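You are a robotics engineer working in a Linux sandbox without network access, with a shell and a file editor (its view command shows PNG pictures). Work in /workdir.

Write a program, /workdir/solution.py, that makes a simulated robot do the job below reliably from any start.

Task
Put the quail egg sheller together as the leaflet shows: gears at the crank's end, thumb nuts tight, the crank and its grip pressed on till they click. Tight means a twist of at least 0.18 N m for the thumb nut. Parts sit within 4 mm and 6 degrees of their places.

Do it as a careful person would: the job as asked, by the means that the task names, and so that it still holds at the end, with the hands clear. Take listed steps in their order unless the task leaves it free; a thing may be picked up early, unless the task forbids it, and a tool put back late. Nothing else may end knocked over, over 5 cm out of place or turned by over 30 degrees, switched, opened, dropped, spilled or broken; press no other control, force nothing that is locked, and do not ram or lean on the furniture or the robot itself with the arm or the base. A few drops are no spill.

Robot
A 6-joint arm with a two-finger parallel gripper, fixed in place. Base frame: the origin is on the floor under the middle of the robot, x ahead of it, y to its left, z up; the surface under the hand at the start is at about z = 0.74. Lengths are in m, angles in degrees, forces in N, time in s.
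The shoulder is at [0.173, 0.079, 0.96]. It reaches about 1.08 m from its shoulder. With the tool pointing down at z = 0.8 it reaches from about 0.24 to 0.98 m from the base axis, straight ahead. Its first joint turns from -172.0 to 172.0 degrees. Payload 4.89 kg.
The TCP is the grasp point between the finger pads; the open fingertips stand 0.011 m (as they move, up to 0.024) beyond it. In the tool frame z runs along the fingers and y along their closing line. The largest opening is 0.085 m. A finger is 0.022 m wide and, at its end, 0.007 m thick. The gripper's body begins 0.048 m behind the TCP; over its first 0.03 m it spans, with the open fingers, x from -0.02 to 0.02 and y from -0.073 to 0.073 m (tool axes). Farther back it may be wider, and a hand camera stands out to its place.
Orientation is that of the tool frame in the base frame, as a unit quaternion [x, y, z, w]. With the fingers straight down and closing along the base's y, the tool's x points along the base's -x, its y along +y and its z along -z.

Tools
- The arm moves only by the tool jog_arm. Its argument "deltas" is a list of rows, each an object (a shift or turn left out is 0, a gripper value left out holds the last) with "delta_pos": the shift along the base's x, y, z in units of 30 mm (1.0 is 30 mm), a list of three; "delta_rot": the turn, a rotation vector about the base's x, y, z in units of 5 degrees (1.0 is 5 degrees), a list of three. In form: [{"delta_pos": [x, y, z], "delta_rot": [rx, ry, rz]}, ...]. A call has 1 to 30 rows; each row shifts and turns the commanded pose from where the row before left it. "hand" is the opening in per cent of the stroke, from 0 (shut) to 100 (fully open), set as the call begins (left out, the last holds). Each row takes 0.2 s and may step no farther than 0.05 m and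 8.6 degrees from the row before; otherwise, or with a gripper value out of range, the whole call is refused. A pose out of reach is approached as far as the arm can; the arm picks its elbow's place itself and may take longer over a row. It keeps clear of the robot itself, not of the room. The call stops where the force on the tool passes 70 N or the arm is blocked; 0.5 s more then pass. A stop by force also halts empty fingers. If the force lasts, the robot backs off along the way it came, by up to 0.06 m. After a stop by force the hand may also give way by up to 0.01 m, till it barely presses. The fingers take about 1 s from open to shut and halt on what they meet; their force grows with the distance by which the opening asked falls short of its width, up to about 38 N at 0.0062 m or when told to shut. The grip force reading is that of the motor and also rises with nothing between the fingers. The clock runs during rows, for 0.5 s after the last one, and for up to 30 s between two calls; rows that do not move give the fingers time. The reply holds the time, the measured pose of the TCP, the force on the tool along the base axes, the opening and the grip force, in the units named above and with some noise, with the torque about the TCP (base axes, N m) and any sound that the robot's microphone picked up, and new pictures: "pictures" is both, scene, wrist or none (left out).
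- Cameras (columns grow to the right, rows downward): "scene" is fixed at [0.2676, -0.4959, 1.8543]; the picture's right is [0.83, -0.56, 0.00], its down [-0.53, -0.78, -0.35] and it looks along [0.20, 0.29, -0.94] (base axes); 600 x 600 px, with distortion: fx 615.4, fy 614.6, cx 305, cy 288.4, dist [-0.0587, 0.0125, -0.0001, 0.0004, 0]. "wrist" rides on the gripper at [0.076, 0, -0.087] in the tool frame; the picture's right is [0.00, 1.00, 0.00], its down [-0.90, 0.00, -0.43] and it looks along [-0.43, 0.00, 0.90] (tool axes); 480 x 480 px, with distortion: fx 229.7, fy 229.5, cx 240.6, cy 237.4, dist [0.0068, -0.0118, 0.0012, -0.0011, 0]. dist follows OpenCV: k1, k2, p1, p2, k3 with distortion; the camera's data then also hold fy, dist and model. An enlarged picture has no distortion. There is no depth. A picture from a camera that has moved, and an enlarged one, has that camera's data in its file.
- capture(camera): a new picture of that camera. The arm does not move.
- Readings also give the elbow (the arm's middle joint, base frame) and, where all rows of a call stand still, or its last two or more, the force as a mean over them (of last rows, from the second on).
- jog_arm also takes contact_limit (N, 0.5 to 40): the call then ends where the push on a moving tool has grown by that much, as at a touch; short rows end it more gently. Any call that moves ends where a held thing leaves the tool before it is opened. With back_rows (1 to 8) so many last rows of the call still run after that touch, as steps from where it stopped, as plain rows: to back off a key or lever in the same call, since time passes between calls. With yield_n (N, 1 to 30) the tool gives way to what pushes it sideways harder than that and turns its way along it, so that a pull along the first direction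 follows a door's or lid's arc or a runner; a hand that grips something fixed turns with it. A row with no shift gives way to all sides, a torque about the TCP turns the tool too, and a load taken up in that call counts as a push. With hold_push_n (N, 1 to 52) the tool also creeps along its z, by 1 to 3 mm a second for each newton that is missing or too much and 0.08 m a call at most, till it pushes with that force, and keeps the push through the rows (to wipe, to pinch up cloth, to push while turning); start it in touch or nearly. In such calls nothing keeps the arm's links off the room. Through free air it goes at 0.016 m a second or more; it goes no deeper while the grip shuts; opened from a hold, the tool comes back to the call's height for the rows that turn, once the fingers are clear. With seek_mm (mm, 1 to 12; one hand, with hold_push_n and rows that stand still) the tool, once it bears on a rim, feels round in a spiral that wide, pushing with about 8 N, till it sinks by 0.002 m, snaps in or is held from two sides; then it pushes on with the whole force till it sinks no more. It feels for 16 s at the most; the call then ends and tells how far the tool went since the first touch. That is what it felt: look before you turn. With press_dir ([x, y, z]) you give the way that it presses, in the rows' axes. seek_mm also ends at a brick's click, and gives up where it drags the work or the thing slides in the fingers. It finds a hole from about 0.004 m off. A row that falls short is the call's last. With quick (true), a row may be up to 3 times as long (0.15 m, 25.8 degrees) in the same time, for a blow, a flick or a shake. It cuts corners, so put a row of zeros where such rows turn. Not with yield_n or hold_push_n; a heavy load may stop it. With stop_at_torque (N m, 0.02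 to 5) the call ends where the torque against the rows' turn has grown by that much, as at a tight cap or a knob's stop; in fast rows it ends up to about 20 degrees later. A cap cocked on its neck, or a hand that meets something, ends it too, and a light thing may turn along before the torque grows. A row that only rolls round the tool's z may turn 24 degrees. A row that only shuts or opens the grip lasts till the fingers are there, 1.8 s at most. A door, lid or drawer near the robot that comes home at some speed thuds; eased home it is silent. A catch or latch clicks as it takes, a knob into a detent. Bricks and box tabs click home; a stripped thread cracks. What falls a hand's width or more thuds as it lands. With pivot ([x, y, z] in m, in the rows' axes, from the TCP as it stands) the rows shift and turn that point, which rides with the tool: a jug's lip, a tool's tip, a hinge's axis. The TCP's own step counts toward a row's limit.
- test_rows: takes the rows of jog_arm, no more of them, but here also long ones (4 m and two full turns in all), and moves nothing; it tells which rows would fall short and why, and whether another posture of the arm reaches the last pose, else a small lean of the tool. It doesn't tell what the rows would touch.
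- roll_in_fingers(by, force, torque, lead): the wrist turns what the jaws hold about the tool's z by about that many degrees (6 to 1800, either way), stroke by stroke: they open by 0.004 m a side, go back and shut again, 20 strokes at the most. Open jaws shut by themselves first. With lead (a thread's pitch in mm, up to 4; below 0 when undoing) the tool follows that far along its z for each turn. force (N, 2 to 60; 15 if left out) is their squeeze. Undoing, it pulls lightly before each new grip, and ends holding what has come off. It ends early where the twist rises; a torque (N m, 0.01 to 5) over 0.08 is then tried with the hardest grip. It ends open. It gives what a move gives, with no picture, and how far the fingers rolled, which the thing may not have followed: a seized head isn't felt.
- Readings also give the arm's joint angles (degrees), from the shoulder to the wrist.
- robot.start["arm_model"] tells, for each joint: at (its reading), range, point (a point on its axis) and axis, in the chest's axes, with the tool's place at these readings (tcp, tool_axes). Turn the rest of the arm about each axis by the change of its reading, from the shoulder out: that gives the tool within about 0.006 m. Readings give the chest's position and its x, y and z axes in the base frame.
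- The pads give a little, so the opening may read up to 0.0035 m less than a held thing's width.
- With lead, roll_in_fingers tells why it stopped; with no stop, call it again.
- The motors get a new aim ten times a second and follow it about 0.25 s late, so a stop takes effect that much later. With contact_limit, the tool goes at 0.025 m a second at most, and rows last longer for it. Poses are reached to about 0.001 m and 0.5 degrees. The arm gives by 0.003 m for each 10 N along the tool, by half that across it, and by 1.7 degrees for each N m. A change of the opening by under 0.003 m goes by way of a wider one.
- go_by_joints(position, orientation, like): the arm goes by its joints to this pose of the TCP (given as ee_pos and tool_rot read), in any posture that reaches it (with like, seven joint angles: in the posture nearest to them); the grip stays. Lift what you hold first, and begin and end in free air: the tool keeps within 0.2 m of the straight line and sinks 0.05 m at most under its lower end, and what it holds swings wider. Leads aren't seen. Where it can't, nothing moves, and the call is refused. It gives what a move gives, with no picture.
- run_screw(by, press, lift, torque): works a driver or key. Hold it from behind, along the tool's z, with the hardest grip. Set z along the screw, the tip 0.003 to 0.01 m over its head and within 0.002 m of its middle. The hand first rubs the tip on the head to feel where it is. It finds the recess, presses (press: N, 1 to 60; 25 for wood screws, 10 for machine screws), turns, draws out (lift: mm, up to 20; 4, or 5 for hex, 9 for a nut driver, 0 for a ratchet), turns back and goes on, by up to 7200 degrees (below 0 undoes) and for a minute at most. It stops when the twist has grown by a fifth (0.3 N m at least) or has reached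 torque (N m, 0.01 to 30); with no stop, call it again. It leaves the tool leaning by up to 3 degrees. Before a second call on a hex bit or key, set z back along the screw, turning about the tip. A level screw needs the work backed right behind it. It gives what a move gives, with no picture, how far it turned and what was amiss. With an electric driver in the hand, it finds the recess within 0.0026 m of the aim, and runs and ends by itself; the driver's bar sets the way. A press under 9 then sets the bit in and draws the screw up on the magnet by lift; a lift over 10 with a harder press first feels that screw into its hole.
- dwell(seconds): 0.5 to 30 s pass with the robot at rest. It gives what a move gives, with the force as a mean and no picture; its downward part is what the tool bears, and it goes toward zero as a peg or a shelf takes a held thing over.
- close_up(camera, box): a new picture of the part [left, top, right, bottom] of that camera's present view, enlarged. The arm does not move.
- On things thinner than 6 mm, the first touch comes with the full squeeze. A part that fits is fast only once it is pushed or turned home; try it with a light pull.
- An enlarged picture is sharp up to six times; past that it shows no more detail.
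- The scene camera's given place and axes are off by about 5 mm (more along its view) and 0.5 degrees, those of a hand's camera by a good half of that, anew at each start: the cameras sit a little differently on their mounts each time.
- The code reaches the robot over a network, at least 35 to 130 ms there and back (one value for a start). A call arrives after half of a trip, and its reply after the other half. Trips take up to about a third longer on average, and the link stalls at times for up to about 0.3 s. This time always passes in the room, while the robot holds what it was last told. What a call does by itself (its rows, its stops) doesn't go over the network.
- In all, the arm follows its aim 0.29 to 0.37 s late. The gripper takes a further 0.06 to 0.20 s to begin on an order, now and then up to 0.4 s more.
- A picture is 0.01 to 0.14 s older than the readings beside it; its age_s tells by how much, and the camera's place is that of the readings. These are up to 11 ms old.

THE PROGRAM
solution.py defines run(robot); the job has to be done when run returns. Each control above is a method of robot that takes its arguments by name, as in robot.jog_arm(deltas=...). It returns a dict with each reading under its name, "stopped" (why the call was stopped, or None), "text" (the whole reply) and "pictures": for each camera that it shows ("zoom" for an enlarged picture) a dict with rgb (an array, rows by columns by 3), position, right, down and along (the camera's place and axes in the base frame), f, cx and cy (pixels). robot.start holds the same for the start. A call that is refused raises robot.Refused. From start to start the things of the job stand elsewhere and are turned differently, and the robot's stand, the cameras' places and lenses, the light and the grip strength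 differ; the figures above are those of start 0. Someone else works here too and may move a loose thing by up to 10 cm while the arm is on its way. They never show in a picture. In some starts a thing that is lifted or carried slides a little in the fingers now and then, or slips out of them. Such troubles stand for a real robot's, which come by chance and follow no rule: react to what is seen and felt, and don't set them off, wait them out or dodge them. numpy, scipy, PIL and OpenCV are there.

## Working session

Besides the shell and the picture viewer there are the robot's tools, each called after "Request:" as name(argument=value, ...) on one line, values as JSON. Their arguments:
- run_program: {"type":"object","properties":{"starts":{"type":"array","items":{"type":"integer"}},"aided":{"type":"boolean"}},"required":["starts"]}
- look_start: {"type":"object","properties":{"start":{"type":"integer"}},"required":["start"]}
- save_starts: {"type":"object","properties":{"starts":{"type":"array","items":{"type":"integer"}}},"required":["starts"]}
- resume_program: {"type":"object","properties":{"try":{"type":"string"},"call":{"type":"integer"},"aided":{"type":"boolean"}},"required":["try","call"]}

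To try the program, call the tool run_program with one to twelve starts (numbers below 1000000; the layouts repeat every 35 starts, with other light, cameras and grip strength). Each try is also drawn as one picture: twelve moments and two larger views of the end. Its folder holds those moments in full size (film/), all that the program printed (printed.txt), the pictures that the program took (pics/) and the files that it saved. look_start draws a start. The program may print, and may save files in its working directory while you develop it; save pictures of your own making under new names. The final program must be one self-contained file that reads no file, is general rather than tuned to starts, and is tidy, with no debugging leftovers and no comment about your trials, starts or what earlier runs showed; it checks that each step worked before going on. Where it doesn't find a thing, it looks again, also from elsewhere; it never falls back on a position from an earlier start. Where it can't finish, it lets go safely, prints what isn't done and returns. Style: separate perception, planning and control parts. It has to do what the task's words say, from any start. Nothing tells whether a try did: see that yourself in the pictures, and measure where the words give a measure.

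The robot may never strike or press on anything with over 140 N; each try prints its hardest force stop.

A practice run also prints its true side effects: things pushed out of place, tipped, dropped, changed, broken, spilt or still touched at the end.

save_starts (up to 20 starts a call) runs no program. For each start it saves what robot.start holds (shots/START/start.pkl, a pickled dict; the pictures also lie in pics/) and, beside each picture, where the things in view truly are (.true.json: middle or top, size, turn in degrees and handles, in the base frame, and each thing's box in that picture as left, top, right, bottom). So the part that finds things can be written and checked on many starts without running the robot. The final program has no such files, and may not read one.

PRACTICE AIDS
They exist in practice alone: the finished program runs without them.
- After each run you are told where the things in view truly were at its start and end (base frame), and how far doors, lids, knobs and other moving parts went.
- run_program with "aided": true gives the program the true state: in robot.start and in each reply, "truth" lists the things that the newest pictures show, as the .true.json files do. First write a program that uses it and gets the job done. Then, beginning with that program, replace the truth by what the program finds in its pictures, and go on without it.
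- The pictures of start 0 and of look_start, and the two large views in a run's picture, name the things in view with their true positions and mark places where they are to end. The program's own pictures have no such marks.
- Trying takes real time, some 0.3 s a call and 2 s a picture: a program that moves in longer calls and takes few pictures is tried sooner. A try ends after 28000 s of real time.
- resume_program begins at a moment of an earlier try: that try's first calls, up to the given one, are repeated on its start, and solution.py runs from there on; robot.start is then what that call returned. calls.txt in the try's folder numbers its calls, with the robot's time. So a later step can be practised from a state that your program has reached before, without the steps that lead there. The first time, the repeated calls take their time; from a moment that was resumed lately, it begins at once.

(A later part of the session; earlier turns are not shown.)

```bash
cd /workdir && cat src/e_eye.py src/f_kin.py dev/tail.py dev/head.py
```

```text
# ==================================================================================================
# Perception: the hand camera, and what is known of the table
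# ==================================================================================================

class Eye:
    """Takes pictures with the hand camera."""

    def __init__(self, robot):
        self.robot, self.mount = robot, Mount()
        self.width = robot.start["pictures"]["wrist"]["rgb"].shape[1]
        self.whole = self.take((0, 0), 1, ())

    def take(self, corner, share, screens):
        """A square part of the view; its corner and its side are shares of the whole width."""
        box = np.r_[corner, np.add(corner, share)] * self.width
        reply = self.robot.close_up(camera="wrist", box=np.round(box).tolist())
        return View(reply["pictures"]["zoom"], self.mount, screens)

    def camera(self, tool, screens):
        """The camera as it would be with the tool at a pose."""
        return Camera(tool @ CAMERA_IN_TOOL, self.whole.f, self.whole.middle, self.whole.size, self.mount, screens)

    def shoot(self, tool, screens, points, margin):
        """A picture that shows as much as it can of these points and a margin round them."""
        camera = self.camera(tool, screens)
        spread = (points[:, None] + margin * np.array([X, -X, Y, -Y])).reshape(-1, 3)
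        pixels = np.clip(camera.project(spread) / self.width, 0, 1)
        share = max(np.ptp(pixels, axis=0).max(), 1 / 6)
        return self.take(np.clip((pixels.min(0) + pixels.max(0) - share) / 2, 0, 1 - share), share, screens)


class World:
    """The things on the table, the parts already in the frame and the part in the hand."""

    def __init__(self):
        self.table = ROUGH_TABLE
        self.things = []
        self.seated = {}
        self.held = None
        self.stale = False      # something was not as it is noted here, so all should be looked at again

    def all(self, name):
        return [thing for thing in self.things if thing.kind.name == name]

    def loose(self, name):
        return [thing for thing in self.all(name) if thing not in self.seated.values()]

    def without(self, *things):
        """The things that stand or lie somewhere, but for these."""
        return [thing for thing in self.things if thing not in things and thing is not self.held]

    @property
    def frame(self):
        return self.seated["frame"]

    def sheller(self):
        """The frame and the parts in it as one thing."""
        to_frame = inverse(self.frame.pose)
        shape = Shape(*[apply(to_frame, thing.triangles) for thing in self.seated.values()])
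        return Thing(Kind("sheller", {}, heights=(0,), shape=shape), self.frame.pose)

    def move_sheller(self, pose):
        change = pose @ np.linalg.inv(self.frame.pose)
        for thing in self.seated.values():
            thing.pose = change @ thing.pose


# ==================================================================================================
# Planning: the arm's reach, clearance, paths and grasps
# ==================================================================================================

DOWN = from_axes(-X, -Z, np.zeros(3))
WRIST_RADIUS = 60.0


def tool_pose(position, yaw, pitch=0.0):
    """The tool pointing down, pitched towards its camera's side and then turned about the vertical."""
    return shift(*position) @ turn(Z * yaw) @ turn(Y * pitch) @ DOWN


def lean_and_yaw(pose):
    """Splits a tool pose's turn into a lean (a rotation vector) and a turn about the vertical."""
    lean = swing(-Z, pose[:3, 2])
    return rotation_vector(lean), heading(-(inverse(lean) @ pose)[:3, 0])


class Kinematics:
    """The arm's joints, from the model that the robot gives of itself."""

    def __init__(self, start):
        model = start["arm_model"]
        chest = from_axes(start["chest axes"][0], start["chest axes"][2],
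                          np.array(start["chest position"]) * 1000)
        self.moving = np.flatnonzero(length(np.array(model["axis"])) > 0.5)
        self.axes = unit(np.array(model["axis"])[self.moving] @ chest[:3, :3].T)
        self.points = apply(chest, np.array(model["point"])[self.moving] * 1000)
        self.zero = np.array(model["at"])[self.moving]
        self.limits = np.array(model["range"])[self.moving]
        self.tool = chest @ from_axes(model["tool_axes"][0], model["tool_axes"][2],
                                      np.array(model["tcp"]) * 1000)

    def forward(self, joints):
        """The tool's pose, and each joint's place and axis."""
        chain, points, axes = np.eye(4), [], []
        for axis, point, angle in zip(self.axes, self.points, joints - self.zero):
            points.append(apply(chain, point))
            axes.append(chain[:3, :3] @ axis)
            chain = chain @ turn(axis * angle, point)
        return chain @ self.tool, np.array(points), np.array(axes)

    def solve(self, goal, joints):
        """The joint angles for a pose, in the posture of the given ones; None if out of reach."""
        for _ in range(30):
            pose, points, axes = self.forward(joints)
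            error = np.r_[(goal[:3, 3] - pose[:3, 3]) / 300,
                          cv2.Rodrigues(goal[:3, :3] @ pose[:3, :3].T)[0][:, 0]]
            if length(error) < 3e-3:
                return joints
            jacobian = np.column_stack([np.cross(axes, pose[:3, 3] - points) / 300, axes]).T
            step = np.linalg.solve(jacobian.T @ jacobian + 1e-4 * np.eye(6), jacobian.T @ error)
            joints = joints + np.degrees(step) / max(1.0, np.abs(step).max() / 0.5)
        return None

    def posture(self, goal):
        """The joint angles for a pose, with the elbow up and well within their ranges, or None."""
        swung = heading(goal[:3, 3] - self.points[0]) - heading(self.tool[:3, 3] - self.points[0])
        spun = lean_and_yaw(goal)[1] - lean_and_yaw(self.tool)[1]
        joints = self.solve(goal, self.zero + [swung, 0, 0, 0, 0, swung - spun])
        if joints is None:
            return None
        joints[-1] = wrapped(joints[-1])
        room = np.minimum(joints - self.limits[:, 0], self.limits[:, 1] - joints)
        return joints if np.all(room > (8, 8, 4, 8, 8, 14)) and min(joints[[2, 4]]) > 18 else None

    def wrist(self, joints):
        """Points along the forearm's end and the wrist, each the middle of a ball of WRIST_RADIUS."""
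        points = self.forward(joints)[1]
        return np.array([(points[2] + 3 * points[3]) / 4, points[3], points[3:5].mean(0), points[4], points[5]])


@functools.lru_cache(maxsize=None)
def hand_planes(gap):
    """The planes that bound the hand's pieces, as seven rows of coefficients for each piece."""
    pieces = []
    for corners, x0, x1 in hand_pieces(gap):
        corners = np.asarray(corners, float)
        normals = unit(np.roll(corners, -1, axis=0) - corners)[:, ::-1] * (1, -1)
        planes = [(0, *normal, -normal @ corner) for normal, corner in zip(normals, corners)
                  if abs(corner[0]) > 1e-6 or normal[0] > -0.99]
        pieces.append(np.resize([(-1, 0, 0, x0), (1, 0, 0, -x1), *planes], (7, 4)))
    return np.array(pieces, np.float32)


def hand_clearance(tool, gap, points):
    """How far, up to 15 mm, the hand at a pose and an opening keeps from all these points."""
    x, y, z = apply(inverse(tool), points).T
    near = (np.abs(x - 20) < 95) & (np.abs(y) < 92) & (z < 40)
    folded = np.array([x[near], np.abs(y[near]), z[near], np.ones(near.sum())], np.float32)
    return (hand_planes(round(gap, 1)) @ folded).max(1).min(initial=15.0)


@functools.lru_cache(maxsize=None)
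def hand_points(gap):
    """Points along the edges of the hand's pieces."""
    half = np.array([(x, *corner) for corners, x0, x1 in hand_pieces(gap) for corner in corners
                     for x in np.linspace(x0, x1, 2 + int((x1 - x0) / 20))])
    return np.concatenate([half, half * (1, -1, 1)])


class Terrain:
    """The height of whatever stands on the table, widened by a margin."""
    CELL, CORNER, SIZE = 5.0, np.array([-200.0, -1200.0]), 420

    def __init__(self, things, table, margin=15):
        heights = np.full((self.SIZE, self.SIZE), table)
        for thing in things:
            np.maximum.at(heights, self._cells(thing.points), thing.points[:, 2])
        self.heights = ndimage.maximum_filter(heights, 2 * int(margin / self.CELL) + 1)

    def _cells(self, points):
        return tuple(np.clip((points[:, :2] - self.CORNER) / self.CELL, 0, self.SIZE - 1).astype(int).T)

    def under(self, points):
        return self.heights[self._cells(points)]

    def headroom(self, points):
        return (points[:, 2] - self.under(points)).min()


def straight(start, end, step=45.0):
    """Poses along a line, no farther apart than a step and than a row may turn."""
    count = int(max(length(end[:3, 3] - start[:3, 3]) / step, turned(start, end) / 8)) + 1
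    return [blend(start, end, (index + 1) / count) for index in range(count)]


def route(start, goal, spin, body, terrain, headroom):
    """Poses from start to goal that turn by about the spin and keep the body over the terrain."""
    (lean, yaw), (goal_lean, goal_yaw) = lean_and_yaw(start), lean_and_yaw(goal)
    spin = spin + wrapped(goal_yaw - yaw - spin)
    way = goal[:3, 3] - start[:3, 3]
    count = 3 * (int(max(length(way) / 42, (abs(spin) + length(goal_lean - lean)) / 7.5)) + 1)
    poses = [shift(*start[:3, 3] + share * way) @ turn(lean + share * (goal_lean - lean))
             @ turn(Z * (yaw + share * spin)) @ DOWN for share in np.linspace(0, 1, count + 1)]
    needs = ndimage.maximum_filter1d([pose[2, 3] + headroom - terrain.headroom(apply(pose, body))
                                      for pose in poses], 7)
    arch = np.minimum(np.maximum.accumulate(needs), np.maximum.accumulate(needs[::-1])[::-1])
    stops = [shift(z=max(height - pose[2, 3], 0)) @ pose for pose, height in zip(poses, arch)][::3]
    path = straight(start, stops[0]) + stops[:1] if stops[0][2, 3] > start[2, 3] + 1 else []
    for here, there in zip(stops, stops[1:]):
        path += straight(here, there)
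    return path + (stops[-1:] + straight(stops[-1], goal, 25) if stops[-1][2, 3] > goal[2, 3] else [])


def descent(top, bottom, gates, pace, doubt):
    """Heights from top to bottom, a row for each: at the slow pace near the gates, else in long strides."""
    heights = []
    while top > bottom:
        near = any(-doubt - 1 < top - gate < doubt + 4 for gate in gates)
        top = max(top - (pace if near else 4), bottom)
        heights.append(top)
    return heights


def nearest_on(path, point):
    """The pose along a path that comes nearest to a point."""
    poses = []
    for here, there in zip(path, path[1:]):
        way = there[:3, 3] - here[:3, 3]
        poses.append(blend(here, there, np.clip((point - here[:3, 3]) @ way / (way @ way + 1e-9), 0, 1)))
    return min(poses, key=lambda pose: length(pose[:3, 3] - point))


def next_nudge(pull, tried):
    """The small sideways shift, not yet tried, that lies nearest to where the felt forces point."""
    nudges = [0.9 * (a * X + b * towards(60)) for a, b in itertools.product(range(-3, 4), repeat=2)]
    return min((nudge for nudge in nudges if all(length(nudge - other) > 0.1 for other in tried)),
               key=lambda nudge: length(nudge - pull) + 0.3 * length(nudge))


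# ---- development logging ----
import pickle,time,traceback,resource,re,sys
np.set_printoptions(precision=1,suppress=True,linewidth=200); cv2.setNumThreads(1)
_LOG=open('log.txt','w',buffering=1); _S={'clock':0,'call':0,'view':0,'truth':None,'depth':0}
os.makedirs('v',exist_ok=True)
_NAMES={'sheller frame':'frame','rubber roller':'roller','feed spiral':'spiral','shell pan':'pan','side pane':'pane','red sheller cover':'cover','white hopper':'hopper','hopper stopper':'stopper','blue egg catcher':'catcher','worm shaft':'shaft','thumb nut':'nut','crank':'crank','red crank grip':'grip'}
_STD={'clock','ee_pos','tool_rot','contact_force','torque','finger_gap','gripper_force','joint angles','elbow','chest position','chest axes','mean force',"joints allow a turn about the tool's z of"}
class _Stop(BaseException): pass
def log(*a): _print(f"[{_S['call']} {_S['clock']:.0f}s cpu{time.process_time():.0f}]",*a,file=_LOG)
_print=print
def print(*a,**k):
    log('PRINT',*a)
    e=sys.exc_info()[1]
    if e is not None and not isinstance(e,Trouble): log('BUG',traceback.format_exc())
    if e is not None:
        _S['troubles']=_S.get('troubles',0)+1
        if _S['troubles']>_MAXT: raise _Stop()
def _pp(T): return f'{T[:3,3]} r{rotation_vector(T)}'
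def _true(th):
    c=[t for t in _S['truth'] or [] if _NAMES.get(t['name'])==th.kind.name]
    if not c: return ''
    t=min(c,key=lambda t:length(np.array(t['centre'])*1000-th.centre)); return f" true-est {np.array(t['centre'])*1000-th.centre} tilt {t.get('tilt')} yaw {t.get('yaw')}"
def _th(t): return f'{t.kind.name} q{t.quality:.2f} c{t.centre} yaw {heading(t.pose[:3,0]):.1f} up{t.pose[2,:3]*57.3}'+_true(t)
def _short(t): return t.replace("the force on the tool changed by as much as was asked; the commanded pose now lies on the row's line, as far along as the tool got",'TOUCH').replace('stopped in row','row')
class _Robot:
    def __init__(s,r): s.r=r; s.start=r.start; s.Refused=r.Refused
    def __getattr__(s,n):
        def f(**k):
            if _S['clock']>_MAXCLOCK: raise _Stop()
            r=getattr(s.r,n)(**k); _S['call']+=1; _S['clock']=r.get('clock',_S['clock'])
            if r.get('truth'): _S['truth']=r['truth']
            if n!='close_up':
                o={a:(round(b,2) if isinstance(b,float) else b) for a,b in k.items() if a!='deltas'}; d=np.sum([x['delta_pos'] for x in k['deltas']],0)*30 if 'deltas' in k else ''
                extra=[l for l in r['text'].split('\n') if l.split(':')[0] not in _STD]
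                log('  .',n[:4],len(k.get('deltas',())),d,o or '','->',np.array(r['ee_pos'])*1000,'F',np.array(r.get('mean force',r['contact_force'])),'T',r['torque'],f"gap {r['finger_gap']*1000:.1f} j{r['joint angles'][-1]}",_short(' | '.join(extra) or r['stopped'] or '')[:600])
            elif r.get('heard'): log('  . heard:',r['heard'])
            return r
        return f
def _wrap(cls,name,after=None,before=None):
    f=getattr(cls,name)
    def g(self,*a,**k):
        if before:
            b=before(self,*a,**k)
            if b: log(name,b)
        r=f(self,*a,**k)
        if after: log(name,'=>',after(self,r,*a,**k))
        return r
    setattr(cls,name,g)
def _dump(w): return dict(table=w.table,things=[(t.kind.name,t.pose,t.quality,next((n for n,x in w.seated.items() if x is t),None),t is w.held) for t in w.things])
def _saveview(self,v,*a):
    _S['view']+=1; h=_S.get('hand')
    pickle.dump(dict(rgb=cv2.imencode('.jpg',v.rgb[:,:,::-1],[1,95,cv2.IMWRITE_JPEG_SAMPLING_FACTOR,cv2.IMWRITE_JPEG_SAMPLING_FACTOR_444])[1],reported=v.reported,f=v.f,middle=v.middle,screens=[s.astype('f4') for s in v.screens],mount=v.mount.offset,truth=_S['truth'],world=h and _dump(h.world),tool=h and h.arm.pose,hold=h and h.hold,gap=h and h.arm.gap,joints=h and h.arm.joints,call=_S['call']),open(f"v/{_S['view']}.pkl",'wb')); return f"view {_S['view']}"
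_wrap(Eye,'take',_saveview)
_wrap(Hand,'__init__',lambda s,r,*a:_S.update(hand=s))
_wrap(Scout,'calibrate',lambda s,r,f,v:f'{r} {_th(f)} table {s.world.table:.1f} mount {_pp(s.hand.eye.mount.offset)}')
_wrap(Scout,'take_stock',lambda s,r,*a:'; '.join(f'{t.kind.name} {t.quality:.2f} {t.centre.round().astype(int)}' for t in s.world.things))
_wrap(Scout,'study',lambda s,r,t,*a,**k:f'{bool(r)} {_th(t)}')
_ex=examine
def examine(views,t,k,table,reach=20,*a):
    r=_ex(views,t,k,table,reach,*a)
    if reach>20 or r.quality<SURE: log('examine',reach,_th(r))
    return r
_wrap(Scout,'track_sheller',lambda s,r,*a:f'moved {r and round(r,1)} {_th(s.world.frame)}')
def _ah(s,r,*a):
    h=s.world.held; k=h.kind; new=k.nearest_like(s.hold,_S['hold'])
    return f"{k.name} q{h.quality:.2f} change {apply(new,k.shape.centre)-apply(_S['hold'],k.shape.centre)} r{rotation_vector(new@inverse(_S['hold']))}"+_true(h)
_wrap(Hand,'look_at_held',_ah,lambda s:_S.update(hold=s.hold.copy()))
def _re(x): return f'{x.tool[:3,3]} lean{lean_and_yaw(x.tool)[0][:2]} yaw {lean_and_yaw(x.tool)[1]:.0f} open {x.opening:.0f} rise {x.rise} cost {x.cost:.1f}'
def _pair(s,r,*a,**k): return r and f'width {r[0].grasp.width} gcost {r[0].grasp.cost:.1f} '+' -> '.join(map(_re,r))
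_wrap(Planner,'to_seat',_pair); _wrap(Planner,'to_free_place',_pair)
_wrap(Fitter,'do',None,lambda s,st:'======== '+st.name)
_wrap(Fitter,'inspect',None,lambda s,st:'======== inspect')
_wrap(Scout,'line_up',lambda s,r,st,*a:f"{r} seat change {_pp(inverse(_S['seat'])@st.seat(s.world))}",lambda s,st,*a:_S.update(seat=st.seat(s.world)))
_wrap(Hand,'lower',lambda s,r,tool,*a:f"{r} {s.world.held.kind.name} calls {_S['call']-_S['c0']} off {s.arm.pose[:3,3]-tool[:3,3]}",lambda s,tool,*a:_S.update(c0=_S['call']) or f'to {tool[:3,3]} {a}')
_wrap(Arm,'twist',lambda s,r,*a:f'{r:.3f}')
_wrap(Hand,'put_down',None,lambda s,r:_re(r))
_wrap(Fitter,'sits',lambda s,r,st,t,*a:f'{r} {st.name} q{t.quality:.2f} off {_pp(inverse(st.seat(s.world))@t.pose)}'+_true(t))
_run=run
def run(robot):
    t=time.time()
    try: _run(_Robot(robot))
    except _Stop: log('PRINT dev stop')
    except Exception: log('BUG',traceback.format_exc())
    log(f'END cpu {time.process_time():.0f} wall {time.time()-t:.0f} MB {resource.getrusage(0).ru_maxrss//1000}')
import os; os.environ['OPENBLAS_NUM_THREADS']='1'
_MAXT=6; _MAXCLOCK=1900
```

```bash
cd /workdir && cat src/d_search.py
```

```text
# ==================================================================================================
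# Perception: searching the table for a kind of thing
# ==================================================================================================

EDGE_WAYS, CHART_TOP = 12, 122.0
OVERHEAD = Camera(from_axes(X, -Z, 3000 * Z), 1.0, (50, 50), (100, 100), Mount(), ())


class Stance:
    """A way for a thing to lie on level 0, with marks on its edges, on its skin and round it."""

    def __init__(self, shape, pose):
        self.pose = shift(*-apply(pose, shape.centre)[:2], -apply(pose, shape.corners)[:, 2].min()) @ pose
        points, tangents = outline(OVERHEAD, shape, self.pose, (), 300)
        marks = np.column_stack([apply(self.pose, points), tangents @ pose[:3, :3].T])
        marks = thinned(marks[(np.abs(marks[:, 5]) < 0.9) & (marks[:, 2] < CHART_TOP)], 30 + shape.radius / 2)
        self.edges, self.ways = marks[:, :3], heading(marks[:, 3:].T)
        points = apply(self.pose, shape.points)
        low = points[points[:, 2] < CHART_TOP]
        self.skin = low[:30]
        beyond = low + unit(low * (1, 1, 0)) * 12
        clear = cKDTree(points[:, :2]).query(beyond[:, :2])[0] > 8
        self.round = beyond[clear][:16]


@functools.lru_cache(maxsize=None)
def stances(kind, ups, tilts):
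    """The stances of a kind for so many of its up directions, each tilted by these angles."""
    found = {}
    for up, tilt, way in itertools.product(kind.ups[:ups], tilts, range(90, 450, 180 if kind.long else 90)):
        pose = turn(towards(way) * tilt) @ swing(up, Z)
        key = tuple(pose[2, :3].round(2)) if kind.axis is None else round(angle_between(pose[2, :3], kind.axis) / 3)
        found.setdefault(key, pose)
    return [Stance(kind.shape, pose) for pose in found.values()]


class Chart:
    """The colours and edges of some views, laid over a grid on the table at any height above it."""

    def __init__(self, views, low, high, table, cell, reach):
        self.table, self.cell, self.rise = table, cell, 5.0 if cell > 2 else 2.5
        self.rim = int((reach + 12) / cell) + 2
        self.corner = np.asarray(low, float) - self.rim * cell
        self.inner = ((np.asarray(high) - low) / cell).astype(int) + 1
        self.size = tuple(self.inner + 2 * self.rim)
        self.flats = [self._flatten(view) for view in views]
        self.layers = {}

    def _flatten(self, view):
        """A view's channels as they would lie on the table, the grid's corner there, and the eye."""
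        eye, fine = view.pose[:3, 3], self.cell / 2
        box = np.array([self.corner, self.corner + np.array(self.size) * self.cell])
        box = np.clip(np.r_[box, box + (box - eye[:2]) * 0.4], eye[:2] - 650, eye[:2] + 650)
        corner, size = box.min(0), (np.ptp(box, axis=0) / fine).astype(int) + 2
        lens = np.array([[view.f, 0, view.middle[0]], [0, view.f, view.middle[1]], [0, 0, 1]])
        grid = np.array([[fine, 0, corner[0]], [0, fine, corner[1]], [0, 0, self.table], [0, 0, 1]])
        blur = max(0.4 * fine * view.f / (eye[2] - self.table), 0.5)
        rgb, seen = (cv2.warpPerspective(image, lens @ inverse(view.pose)[:3] @ grid, tuple(size),
                                         flags=cv2.INTER_LINEAR | cv2.WARP_INVERSE_MAP)
                     for image in (cv2.GaussianBlur(view.rgb, (0, 0), blur), view.unscreened()))
        seen = cv2.erode(seen, np.ones((7, 7), np.uint8))

        def pooled(image):
            return cv2.GaussianBlur(image * seen, (0, 0), 1.2)[::2, ::2]

        tones = np.sqrt(rgb + np.float32(12)) * 22
        dx, dy = (cv2.Scharr(tones, -1, *order, scale=1 / 32) for order in ((1, 0), (0, 1)))
        xx, yy, xy = (pooled((a * b) @ np.ones(3, np.float32)) for a, b in ((dx, dx), (dy, dy), (dx, dy)))
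        channels = {"seen": pooled(seen), "cos": (xx - yy) / (xx + yy + 60), "sin": 2 * xy / (xx + yy + 60)}
        channels.update({colour: pooled(image) for colour, image in likeness(rgb, COLOURS).items()})
        return {name: (100 * image).astype(np.int16) for name, image in channels.items()}, corner, eye

    def layer(self, channel, level):
        """A channel in per cent: a colour's name, or the number of the way that an edge runs."""
        if (channel, level) not in self.layers:
            if len(self.layers) * np.prod(self.size) > 2.5e7:
                self.layers.clear()
            self.layers[channel, level] = self._draw(channel, level)
        return self.layers[channel, level]

    def _draw(self, channel, level):
        if not isinstance(channel, str):
            across = 2 * np.pi * channel / EDGE_WAYS + np.pi
            return cv2.addWeighted(self.layer("cos", level), np.cos(across),
                                   self.layer("sin", level), np.sin(across), 0)
        total = 0
        for channels, corner, eye in self.flats:
            grow = 1 / max(1 - level * self.rise / (eye[2] - self.table), 0.05)
            start = (eye[:2] + (self.corner - eye[:2]) * grow - corner) / self.cell
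            total += cv2.warpAffine(channels[channel], np.column_stack([grow * np.eye(2), start]), self.size,
                                    flags=cv2.INTER_LINEAR | cv2.WARP_INVERSE_MAP)
        return total if channel == "seen" else cv2.divide(total, self.layer("seen", level) + 30, scale=100)

    def _mean(self, channels, points):
        """For each place of the grid, the mean of these channels at these points round it."""
        total = np.zeros(self.inner[::-1], np.int16)
        cells = np.round(points / (self.cell, self.cell, self.rise)).astype(int) + (self.rim, self.rim, 0)
        columns, rows = self.inner.tolist()
        for channel, (x, y, level) in zip(channels, cells.tolist()):
            total += self.layer(channel, level)[y:y + rows, x:x + columns]
        return total * np.float32(0.01 / len(points))

    def guesses(self, kind, ups, tilts, heights, known=()):
        """Poses at which the chart looks like a thing of this kind, the likeliest first."""
        free = np.ones(self.inner[::-1], np.float32)
        for thing in known:
            cells = np.round((thing.points[:, :2] - self.corner) / self.cell).astype(np.int32) - self.rim
            cv2.fillConvexPoly(free, cv2.convexHull(cells), 0.4)
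        found = []
        for height, stance in itertools.product(heights, stances(kind, ups, tilts)):
            spins = kind.axis is None or abs(stance.pose[2, :3] @ kind.axis) < 0.999
            for yaw in np.arange(*kind.yaws, np.clip(130 * self.cell / kind.shape.radius, 2, 20)) if spins else [0]:
                place = shift(z=height) @ turn(Z * yaw)
                score = self._score(kind, stance, place, yaw) * free
                for _ in range(2 if spins else 6):
                    _, best, _, cell = cv2.minMaxLoc(score)
                    spot = self.corner + np.add(cell, self.rim) * self.cell
                    found.append((best, shift(*spot, self.table) @ place @ stance.pose))
                    cv2.circle(score, cell, int(15 / self.cell), 0, -1)
        return [pose for _, pose in sorted(found, key=lambda guess: -guess[0])]

    def _score(self, kind, stance, place, yaw):
        channels = np.round((stance.ways + yaw) / 180 * EDGE_WAYS).astype(int) % EDGE_WAYS
        score = self._mean(channels.tolist(), apply(place, stance.edges)) + 0.1
        for colour, share in kind.paint.items():
            painted = self._mean(itertools.repeat(colour), apply(place, stance.skin))
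            score *= np.clip(painted / share, 0.2, 1)
            if colour in ("wood", "dark"):
                score *= 1 - 0.8 * self._mean(itertools.repeat(colour), apply(place, stance.round))
        return score * (0.1 + self._mean(itertools.repeat("ground"), apply(place, stance.round)) ** 2)


def quality(views, kind, pose, screens=()):
    """How well, from 0 to 1, the edges and colours in the views bear out a thing at a pose."""
    points = apply(pose, kind.shape.points[:150])
    colours = [sample(view.rgb, view.project(points)[None])[0, view.shows(points, screens)] for view in views]
    colours = np.concatenate(colours)
    if len(colours) < 15:
        return 0.0
    painted = min([1.0] + [shares.mean() / kind.paint[colour]
                           for colour, shares in likeness(colours, kind.paint).items()])
    return support(views, kind.shape, pose, screens) * (0.3 + 0.7 * painted)


def screens_near(thing, things):
    return [other.triangles for other in things if other is not thing
            and length(other.centre - thing.centre) < other.kind.shape.radius + thing.kind.shape.radius + 40]


class Occupied:
    """The room that the known things take up."""

    def __init__(self, things):
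        self.tree = cKDTree(np.concatenate([np.zeros((1, 3))] + [thing.points for thing in things]))

    def clashes(self, kind, pose):
        points = apply(pose, kind.shape.points[:200])
        upper = points[points[:, 2] >= np.median(points[:, 2])]
        return np.isfinite(self.tree.query(upper, distance_upper_bound=3.0)[0]).mean() > 0.45


def ground(points, things, table):
    """The height of the table or board under each point."""
    heights = np.full(len(points), table)
    for thing in things:
        if thing.kind.bears:
            flat, corners = apply(inverse(thing.pose), points)[:, :2], thing.kind.shape.corners[:, :2]
            heights[np.all((flat > corners.min(0) + 4) & (flat < corners.max(0) - 4), axis=1)] = table + BOARD
    return heights


def credit(views, thing, known, table):
    """A thing's quality, less where it would sink into the ground or lie in an unusual way."""
    kind, points = thing.kind, thing.points
    sunk = max((ground(points, known, table) - points[:, 2]).max() - 2, 0)
    unusual = len(kind.ups) > 1 and angle_between(thing.pose[2, :3], kind.ups[0]) > 60
    likelihood = (0.8 if kind.long else 0.95) if unusual else 1.0
    return quality(views, kind, thing.pose, screens_near(thing, known)) * max(1 - sunk / 20, 0) * likelihood


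def unlike(kind, poses, distance, angle, count):
    """The first so many poses of which no two are both nearer and less turned than this."""
    kept = []
    for pose in poses:
        if len(kept) == count:
            break
        if not any(np.less(kind.apart(pose, other), (distance, angle)).all() for other in kept):
            kept.append(pose)
    return kept


def shortlist(kind, guesses, places, sides, variants):
    """For each of the likeliest places, the best guesses that differ much, and some that differ little."""
    chosen, near = [], min(kind.shape.radius, 25)
    centres = np.array([apply(pose, kind.shape.centre)[:2] for pose in guesses])
    left = np.ones(len(guesses), bool)
    for _ in range(places):
        here = left & (length(centres - centres[left.argmax()]) < near)
        left &= ~here
        poses = [guesses[index] for index in np.flatnonzero(here)[:400]]
        chosen += unlike(kind, poses, np.inf, 65, sides) + unlike(kind, poses, 5, 10, variants + 1)[1:]
    return chosen


def confirm(views, kind, guesses, known, table):
    """Fits the guesses to the views, and gives those that clash with nothing as things, the best first."""
    occupied = Occupied([thing for thing in known if kind.level or not thing.kind.bears])
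    doubt = LEVEL if kind.level else Doubt((8, 8, 4), (8, 8, 8))
    things = []
    for pose in guesses:
        thing = Thing(kind, pose)
        screens = screens_near(thing, known)
        showing = [view for view in views if view.contains(view.project(thing.points[:20])).mean() > 0.3]
        thing.pose = refine(showing, kind.shape, pose, screens, doubt, (3, 1.5, 0.5), 200)
        if showing and not occupied.clashes(kind, thing.pose):
            thing.quality = credit(showing, thing, known, table)
            things.append(thing)
    return sorted(things, key=lambda thing: -thing.quality)


def spot(chart, views, kind, known, wanted, thorough=False):
    """The likeliest things of a kind on a chart of the whole table, each at a place of its own."""
    guesses = [thing.pose @ hold for thing in known if thing.kind.name == kind.holder for hold in kind.holds]
    if thorough or not guesses:
        ups = len(kind.ups) if thorough or kind.shape.radius < 20 else 1
        taken = [thing for thing in known if kind.level or not thing.kind.bears]
        charted = chart.guesses(kind, ups, (0,) if kind.long else (0, 18), kind.heights, taken)
        guesses += shortlist(kind, charted, wanted + 2, 2 if kind.long else 3, 0)
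    things = []
    for thing in confirm(views, kind, guesses, known, chart.table):
        if kind.bears or all(length(thing.centre - other.centre) > 18 for other in things):
            things.append(thing)
    if kind.bears:
        held = next(other for other in KINDS.values() if other.holder == kind.name)
        things.sort(key=lambda holder: -holder.quality - 0.5 * max(
            [thing.quality for thing in spot(chart, views, held, [holder], 1)], default=0))
    return things


def examine(views, thing, known, table, reach=20):
    """The thing as close views show it, however it lies within so far of where it is thought to be."""
    kind, centre = thing.kind, thing.centre[:2]
    chart = Chart(views, centre - reach, centre + reach, table, 2.5 if kind.long else 1.5, kind.shape.radius)
    foot = thing.points[:, 2].min() - table
    heights = (0, 5, 10) if not kind.long else kind.heights
    if foot > max(heights) + 6:
        heights = (*heights, foot - 5, foot)
    tilts = (0,) if kind.level else (0, 5) if kind.long else (0, 12, 24) if kind.axis is not None else (0, 14)
    guesses = shortlist(kind, chart.guesses(kind, len(kind.ups), tilts, heights), 1, 4, 3) + [thing.pose]
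    guesses += [other.pose @ hold for other in known if other.kind.name == kind.holder for hold in kind.holds
                if kind.apart(other.pose @ hold, thing.pose)[0] < 16]
    found = confirm(views, kind, guesses, known, table)
    if not found:
        return Thing(kind, thing.pose)
    end_for_end = turn((Z if kind.long else found[0].pose[:3, 0]) * 180, found[0].centre) @ found[0].pose
    rivals = [rival for rival in found + confirm(views, kind, [end_for_end], known, table)
              if rival.quality >= 0.8 * found[0].quality]
    for rival in rivals:
        rival.pose = refine(views, kind.shape, rival.pose, screens_near(rival, known),
                            LEVEL if kind.level else Doubt(), (1, 0.5, 0.3))
        rival.quality = credit(views, rival, known, table)
    return settled(views, max(rivals, key=lambda rival: rival.quality), known, table)


def settled(views, thing, known, table):
    """The thing standing flat on the ground, if the views allow that; else the thing as it is."""
    up = max((Z, -Z, Y, -Y), key=lambda way: way @ thing.pose[2, :3])
    if thing.kind.axis is X or angle_between(thing.pose[2, :3], up) > 7:
        return thing
    flat = Thing(thing.kind, swing(thing.pose[:3, :3] @ up, Z, thing.centre) @ thing.pose)
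    fall = flat.points[:, 2].min() - ground(flat.points, known, table).max()
    if abs(fall) > 4:
        return thing
    flat.pose = refine(views, flat.kind.shape, shift(z=-fall) @ flat.pose, screens_near(flat, known), LEVEL)
    flat.quality = credit(views, flat, known, table)
    return flat if flat.quality > (0.85 if flat.kind.long else 0.97) * thing.quality else thing


def in_fingers(view, kind, pose, pinch):
    """A held thing as a view shows it: as it was grasped, unless it has plainly slid about the pinch."""
    doubt = Doubt((1, 1, 0.05), (0.3, 0.02, 0.3), pinch) if kind.thin else Doubt((1, 1, 0.2), (1, 0.2, 0.5), pinch)
    still = Thing(kind, refine([view], kind.shape, pose, (), doubt, (1, 0.5, 0.3), 500))
    doubt, slid = Doubt((4, 1, 4), (1, 5, 0.7) if kind.long else (2, 5, 4), pinch), []
    for x, z, pitch in () if kind.thin else itertools.product((-6, 0, 6), (-6, 0, 6), (-7, 0, 7)):
        guess = pinch @ shift(x, 0, z) @ turn(Y * pitch) @ inverse(pinch) @ pose
        slid.append(Thing(kind, refine([view], kind.shape, guess, (), doubt, (2, 1, 0.5, 0.3))))
    return likeliest([view], still, slid, (), 0.06 if kind.long else 0.03)


def on_seat(views, kind, seat, left_at, screens):
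    """A fitted part as the views show it: on its seat, unless it plainly lies otherwise."""
    seated = Thing(kind, refine(views, kind.shape, seat, screens, Doubt((1.5, 1.5, 0.3), (0.2, 0.2, 3)), (1, 0.5, 0.3), 500))
    others = [Thing(kind, refine(views, kind.shape, guess, screens, Doubt((3, 3, 4), (4, 4, 5))))
              for guess in (left_at, shift(z=4) @ seat, shift(z=9) @ seat)]
    return likeliest(views, seated, others, screens, 0.07)


def likeliest(views, expected, others, screens, bonus):
    """The expected thing, unless the views bear out one of the others better by more than the bonus."""
    for thing in (expected, *others):
        thing.quality = quality(views, thing.kind, thing.pose, screens)
    return max([expected, *others], key=lambda thing: thing.quality + bonus * (thing is expected))
```

```bash
cd /workdir && ls runs | tail -15; cat tmp/pr.sh tmp/seg.sh; cat dev/x0.py; grep -n "roll" runs/014_start12*/log.txt | head -8 | cut -c1-700; nproc; free -g; df -h /workdir | tail -1
```

```text
012_start4
012_start6
013_start6
014_start0
014_start1
014_start12
014_start13
014_start16
014_start17
014_start2
014_start20
014_start21
014_start25
014_start27
014_start34
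#!/bin/bash
for d in /workdir/runs/$1_*; do echo "${d##*start}: $(grep 'PRINT\|END\|BUG' $d/log.txt | sed -e 's/^\[[0-9]* \([0-9]*\)s cpu[0-9]*\] /\1 /; s/PRINT //' | cut -c1-${2:-70} | awk '{k=$0; sub(/^[0-9]+ /,"",k); if(k==p){printf "+"} else {printf " | %s",$0}; p=k}')"; done
#!/bin/bash
# seg.sh run from-pattern to-pattern [width]
awk -v a="$2" -v b="$3" '$0~a{f=1} f{print} f&&$0~b&&!($0~a){exit}' /workdir/runs/$1/log.txt | grep -v 'take =>\|line_up $' | sed -e 's/ cpu[0-9]*\]/]/; s/  */ /g; s/\[ /[/g; s/ \]/]/g; s/. jog_ //; s/.contact_limit.: /cl/; s/, /,/g' | cut -c1-${4:-200}
import numpy as np
np.set_printoptions(precision=1,suppress=True)
L=open('log.txt','w',buffering=1)
class R:
    def __init__(s,r): s.r=r; s.last=r.start; s.seen=set(); print('start keys',list(r.start),file=L)
    def rep(s,n,k,r):
        s.last=r
        std={'clock','ee_pos','tool_rot','contact_force','torque','finger_gap','gripper_force','joint angles','elbow','chest position','chest axes','mean force'}
        print(n,k,f"t{r['clock']:.0f}",np.array(r['ee_pos'])*1000,'F',r.get('mean force',r['contact_force']),'T',r['torque'],f"gap {r['finger_gap']*1000:.1f} j7 {r['joint angles'][-1]}",'|'.join(l for l in r['text'].split('\n') if l.split(':')[0] not in std),{a:b for a,b in r.items() if a not in std|{'text','pictures','truth'} and b},file=L); return r
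    def mv(s,d,n=1,rot=(0,0,0),**k): return s.rep('mv',(np.round(d,1).tolist(),n,rot,k),s.r.jog_arm(deltas=[{'delta_pos':(np.array(d)/30/n).tolist(),'delta_rot':(np.array(rot)/5/n).tolist()}]*n,**k))
    def to(s,p,n=1,**k): return s.mv(np.array(p)-s.p,n,**k)
    def roll(s,**k): return s.rep('roll',k,s.r.roll_in_fingers(**k))
    def truth(s,*names):
        r=s.r.capture(camera='wrist'); print('   truth',[(t['name'],t['centre'],t['yaw'],t['tilt']) for t in r.get('truth',[]) if any(n in t['name'] for n in names)],file=L)
    @property
    def p(s): return np.array(s.last['ee_pos'])*1000
26:[23 33s cpu31] take_stock => frame 0.61 [719 -71 800]; leaflet 0.63 [ 937 -133  872]; rack 0.60 [636 234 758]; board 0.66 [ 649 -375  755]; cover 0.78 [ 735 -375  763]; pane 0.80 [734 243 790]; pane 0.56 [769 246 794]; roller 0.63 [514 224 770]; roller 0.58 [565 229 771]; spiral 0.74 [619 233 771]; pan 0.79 [680 237 758]; catcher 0.64 [ 510 -497  769]; stopper 0.77 [ 628 -551  752]; hopper 0.83 [ 534 -198  761]; shaft 0.69 [ 651 -473  810]; crank 0.65 [ 595 -460  764]; nut 0.83 [ 555 -349  759]; nut 0.80 [ 484 -270  749]; grip 0.71 [ 462 -420  753]
102:[80 155s cpu39] do ======== first roller
109:[86 163s cpu41] study => True roller q0.64 c[514.4 223.6 771.3] yaw -84.7 up[ -0.  -10.8  56.3] true-est [-0.4  0.4 -0.3] tilt 0 yaw -85.0
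124:[98 181s cpu42] look_at_held => roller q0.62 change [-0.2 -0.1  0.1] r[-0.   0.1 -0. ] true-est [-0.3 -0.   0.3] tilt 3 yaw -98.0
130:[101 196s cpu42] lower => True roller calls 3 off [-0.1 -0.3  7.9]
139:[109 206s cpu43] sits => True first roller q0.70 off [ 0.   0.1 -0.6] r[-0.   0.   0.2] true-est [-0.8 -0.1  0.6] tilt 23 yaw -98.0
140:[109 206s cpu43] do ======== second roller
147:[115 213s cpu44] study => True roller q0.64 c[564.5 228.4 771.3] yaw -84.7 up[-0.1  9.7 56.5] true-est [-0.5 -0.4 -0.3] tilt 0 yaw -85.0
2
               total        used        free      shared  buff/cache   available
Mem:               3           0           3           0           0           3
Swap:              0           0           0
/dev/vda        252G  2.8G   79G   4% /
```

```bash
cd /workdir && tmp/seg.sh 014_start12 '= first nut' 'PRINT' 330 | head -50
```

```text
[261 473s] do ======== first nut
[262 477s] 9 [-241.9 -151. -148.6] {'hand': 100.0} -> [497.9 -384.4 883.5] F [-0.3 -0.4 -0.2] T [0.04,-0.04,-0.01] gap 85.3 j42.5 
[264 479s] 7 [-83.9 47.5 15.7] {'hand': 100.0} -> [415.7 -337.1 898.9] F [-0.4 0.7 0.1] T [0.0,-0.05,0.02] gap 85.3 j27.0 
[266 481s] 7 [88.2 54.6 26.3] {'hand': 100.0} -> [504.7 -282.5 927.] F [0.1 -0.2 -0.6] T [0.01,-0.01,0.01] gap 85.3 j59.9 
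[267 481s] study => True nut q0.84 c[483.7 -269.5 748.7] yaw 78.9 up[0. -0. 57.3] true-est [-0.7 -0.5 -0.7] tilt 0 yaw -14.0
[267 481s] to_seat => None
[267 481s] to_free_place => width 27.4 gcost 4.0 [476.3 -270. 771.] lean[2.1 -29.9] yaw 4 open 45 rise 0 cost 2.5 -> [663.6 -321.3 780.6] lean[-15. -26.] yaw -30 open 39 rise 0 cost 3.0
[268 495s] 23 [-49.2 12. -118.7] {'hand': 53.41} -> [454.3 -270.6 809.1] F [-0.1 -0.4 0.1] T [0.01,0.01,0.02] gap 45.1 j-66.4 
[270 496s] 4 [9.2 0.6 -15.7] {cl5} -> [463.3 -270.7 793.] F [0.6 1. 0.] T [0.0,0.0,-0.02] gap 45.1 j-65.0 
[271 499s] 10 [12.3 0.8 -21.1] {cl5} -> [475.3 -270.2 771.7] F [-0.8 -1. 0.9] T [0.03,-0.01,0.02] gap 45.1 j-63.1 
[272 500s] 1 [0. 0. 0.] {'hand': 0.0} -> [475.3 -270.2 771.8] F [0.2 0.1 0.] T [-0.01,0.03,0.0] gap 27.9 j-63.1 
[273 502s] 5 [0. 0. 20.] {cl9} -> [475.8 -269.5 791.] F [-0.1 0.4 0.2] T [0.02,-0.04,0.01] gap 27.9 j-63.0 
[273 502s] put_down [663.6 -321.3 780.6] lean[-15. -26.] yaw -30 open 39 rise 0 cost 3.0
[274 505s] 12 [186.7 -50.8 30.1] -> [662. -320. 822.2] F [0.1 -0.4 -0.4] T [0.01,-0.01,0.0] gap 27.9 j-10.0 
[275 505s] look_at_held => nut q0.84 change [0.1 0.2 -0.8] r[-0.3 -0.1 0.2] true-est [-0.1 -0.2 -0.8] tilt 0 yaw -47.0
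[275 505s] lower to [663. -321.1 780.8] ((5,),-12,3)
[276 507s] 4 [0.5 -0.4 0.] {cl6} -> [663. -320.6 822.4] F [0.1 -0.1 -0.1] T [-0.03,-0.02,0.02] gap 27.9 j-10.1 
[277 512s] 23 [0. -0.1 -53.] {cl4} -> [662.6 -321.8 781.8] F [1. -0.6 -0.3] T [0.01,-0.01,-0.02] gap 27.9 j-10.1 row 19: TOUCH
[277 512s] lower => True nut calls 2 off [-0.4 -0.7 1.]
[278 513s] 1 [0. 0. 0.] {'hand': 46.35} -> [662.6 -321.8 781.7] F [-0. 0.1 -0.1] T [0.01,-0.01,-0.02] gap 40.1 j-10.1 
[279 515s] 6 [-12.9 7.6 26.] {cl10} -> [650.5 -313.4 807.5] F [1. -0.2 0.5] T [-0.01,0.01,-0.01] gap 40.1 j-10.3 
[280 517s] 7 [-66.7 -15.6 126.9] {'hand': 100.0} -> [583.8 -330.3 933.8] F [0.2 -0.5 -1.] T [-0.01,0.01,-0.05] gap 85.1 j-12.2 
[282 519s] 7 [2.6 -103.7 -20.8] {'hand': 100.0} -> [584.2 -432.7 913.5] F [-0.2 -0.9 0.] T [0.02,-0.02,0.0] gap 85.1 j-30.9 
[284 521s] 7 [83.6 49.6 -21.7] {'hand': 100.0} -> [668.1 -383.6 891.7] F [0.8 0.4 -0.7] T [0.04,0.02,0.02] gap 85.1 j-5.4 
[285 521s] study => True nut q0.82 c[554.6 -348.5 758.6] yaw -144.4 up[0. 0. 57.3] true-est [-0.6 -0.5 -0.6] tilt 0 yaw -70.0
[285 521s] to_seat => width 27.4 gcost 0.0 [554.6 -348.5 779.3] lean[-0. 0.] yaw -39 open 45 rise 0 cost 1.4 -> [743.6 -187.2 869.4] lean[-0. -0.] yaw -8 open 39 rise 0 cost 1.9
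[286 526s] 8 [-114.8 35. -70.7] {'hand': 53.41} -> [554.3 -349.2 820.9] F [0.3 -0.1 -0.2] T [-0.01,0.0,-0.02] gap 45.2 j-8.8 
[288 527s] 4 [0.1 0.1 -18.] {cl5} -> [553.7 -348.8 802.4] F [0.5 -0.6 0.9] T [0.05,0.02,0.02] gap 45.2 j-8.8 
[289 530s] 10 [0.3 0.1 -23.7] {cl5} -> [553.8 -348.3 780.] F [-0.9 0.3 0.] T [0.01,0.0,0.01] gap 45.2 j-8.8 
[290 531s] 1 [0. 0. 0.] {'hand': 0.0} -> [553.8 -348.3 780.] F [-0.1 -0. 0.1] T [-0.01,0.0,-0.04] gap 27.0 j-8.4 
[291 533s] 5 [0. 0. 20.] {cl9} -> [553.7 -348.6 799.5] F [-0.6 -0.2 -0.3] T [0.03,0.0,0.02] gap 27.0 j-8.4 
[292 536s] 9 [128.3 119.1 132.1] -> [680.8 -227.7 930.4] F [0.7 0. -0.8] T [0.0,0.04,0.01] gap 27.0 j-24.0 
[294 537s] 4 [68.2 91.5 0.1] -> [750.1 -136. 930.1] F [0. 1. 0.1] T [0.0,-0.01,-0.01] gap 27.0 j-14.2 
[295 537s] track_sheller => moved 0.7 frame q0.67 c[718.8 -70.3 800.2] yaw -97.7 up[0. 0. 57.3] true-est [0.2 -0.7 -3.2] tilt 0 yaw -98.0
[296 539s] 3 [-7.9 -49.4 -20.5] -> [742.5 -185.6 910.3] F [0.6 0.7 -0.2] T [0.03,-0.01,-0.03] gap 27.0 j-18.2 
[297 539s] look_at_held => nut q0.79 change [-0.2 0.4 -0.1] r[-0.3 -0. 0.] true-est [-0.5 -0.7 0.1] tilt 0 yaw -39.0
[297 539s] line_up => True seat change [0. 0. 0.] r[-0. -0. 0.]
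[297 539s] lower to [742.3 -187.3 870.1] ((15.0,7),4,9)
[298 542s] 4 [-0.2 -0.4 0.] {cl6} -> [742.5 -185.5 910.4] F [0.2 -0.1 -0.2] T [-0.01,0.02,-0.01] gap 27.0 j-18.2 
[299 546s] 22 [-0.1 -0.5 -36.8] {cl4} -> [742.2 -187.5 875.8] F [0.3 -0.7 0.] T [0.07,-0.07,-0.02] gap 26.8 j-18.8 row 21: TOUCH
[299 546s] lower => True nut calls 2 off [-0.1 -0.2 5.7]
[300 612s] . roll 0 {'by': 1800,'torque': 0.25,'lead': 1.0} -> [743.7 -187.7 872.5] F [0.1 -0.1 0.] T [0.03,0.01,0.0] gap 41.0 j151.2 fingers rolled: 1070.0 | strokes: 7
[301 675s] . roll 0 {'by': 1800,'torque': 0.25,'lead': 1.0} -> [743.2 -187.6 870.4] F [0.2 -0.1 -0.1] T [0.01,-0.02,-0.02] gap 41.0 j151.4 fingers rolled: 900.0 | strokes: 6
[302 710s] . roll 0 {'by': 1800,'torque': 0.25,'lead': 1.0} -> [743.1 -187.4 870.8] F [-0.2 -0. 0.] T [0.01,-0.01,-0.01] gap 41.0 j6.1 fingers rolled: 202.0 | strokes: 4 | stopped: the twist at the wrist rose to the torque asked for
[303 712s] 4 [0. 0. 0.] {'hand': 0.0} -> [743.1 -187.4 870.9] F [-0. 0.2 0.1] T [0.12,-0.08,-0.06] gap 27.0 j6.2 
[304 714s] 30 [0. 0. 0.] {'stop_at_torque': 0.25} -> [743.1 -187.4 870.8] F [0.5 0.7 0.9] T [-0.18,0.12,0.0] gap 26.1 j6.9 row 4: the torque grew by the amount asked; the commanded pose is now the measured one
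[305 715s] 4 [0. 0. 0.] -> [743.1 -187.4 870.8] F [-0.1 0.1 0.3] T [-0.22,0.09,0.0] gap 26.1 j6.9 
[305 715s] twist => -0.003
[306 727s] . roll 0 {'by': 1800,'torque': 0.25,'lead': 1.0} -> [743.1 -187.5 870.8] F [-0.1 0. 0.1] T [-0.01,-0.02,0.01] gap 40.2 j9.8 fingers rolled: 0.0 | strokes: 2 | stopped: the twist at the wrist rose to the torque asked for
[307 729s] 4 [0. 0. 0.] {'hand': 0.0} -> [743.1 -187.5 870.9] F [0.1 0.1 0.1] T [-0.22,0.15,0.01] gap 26.7 j9.8 
```

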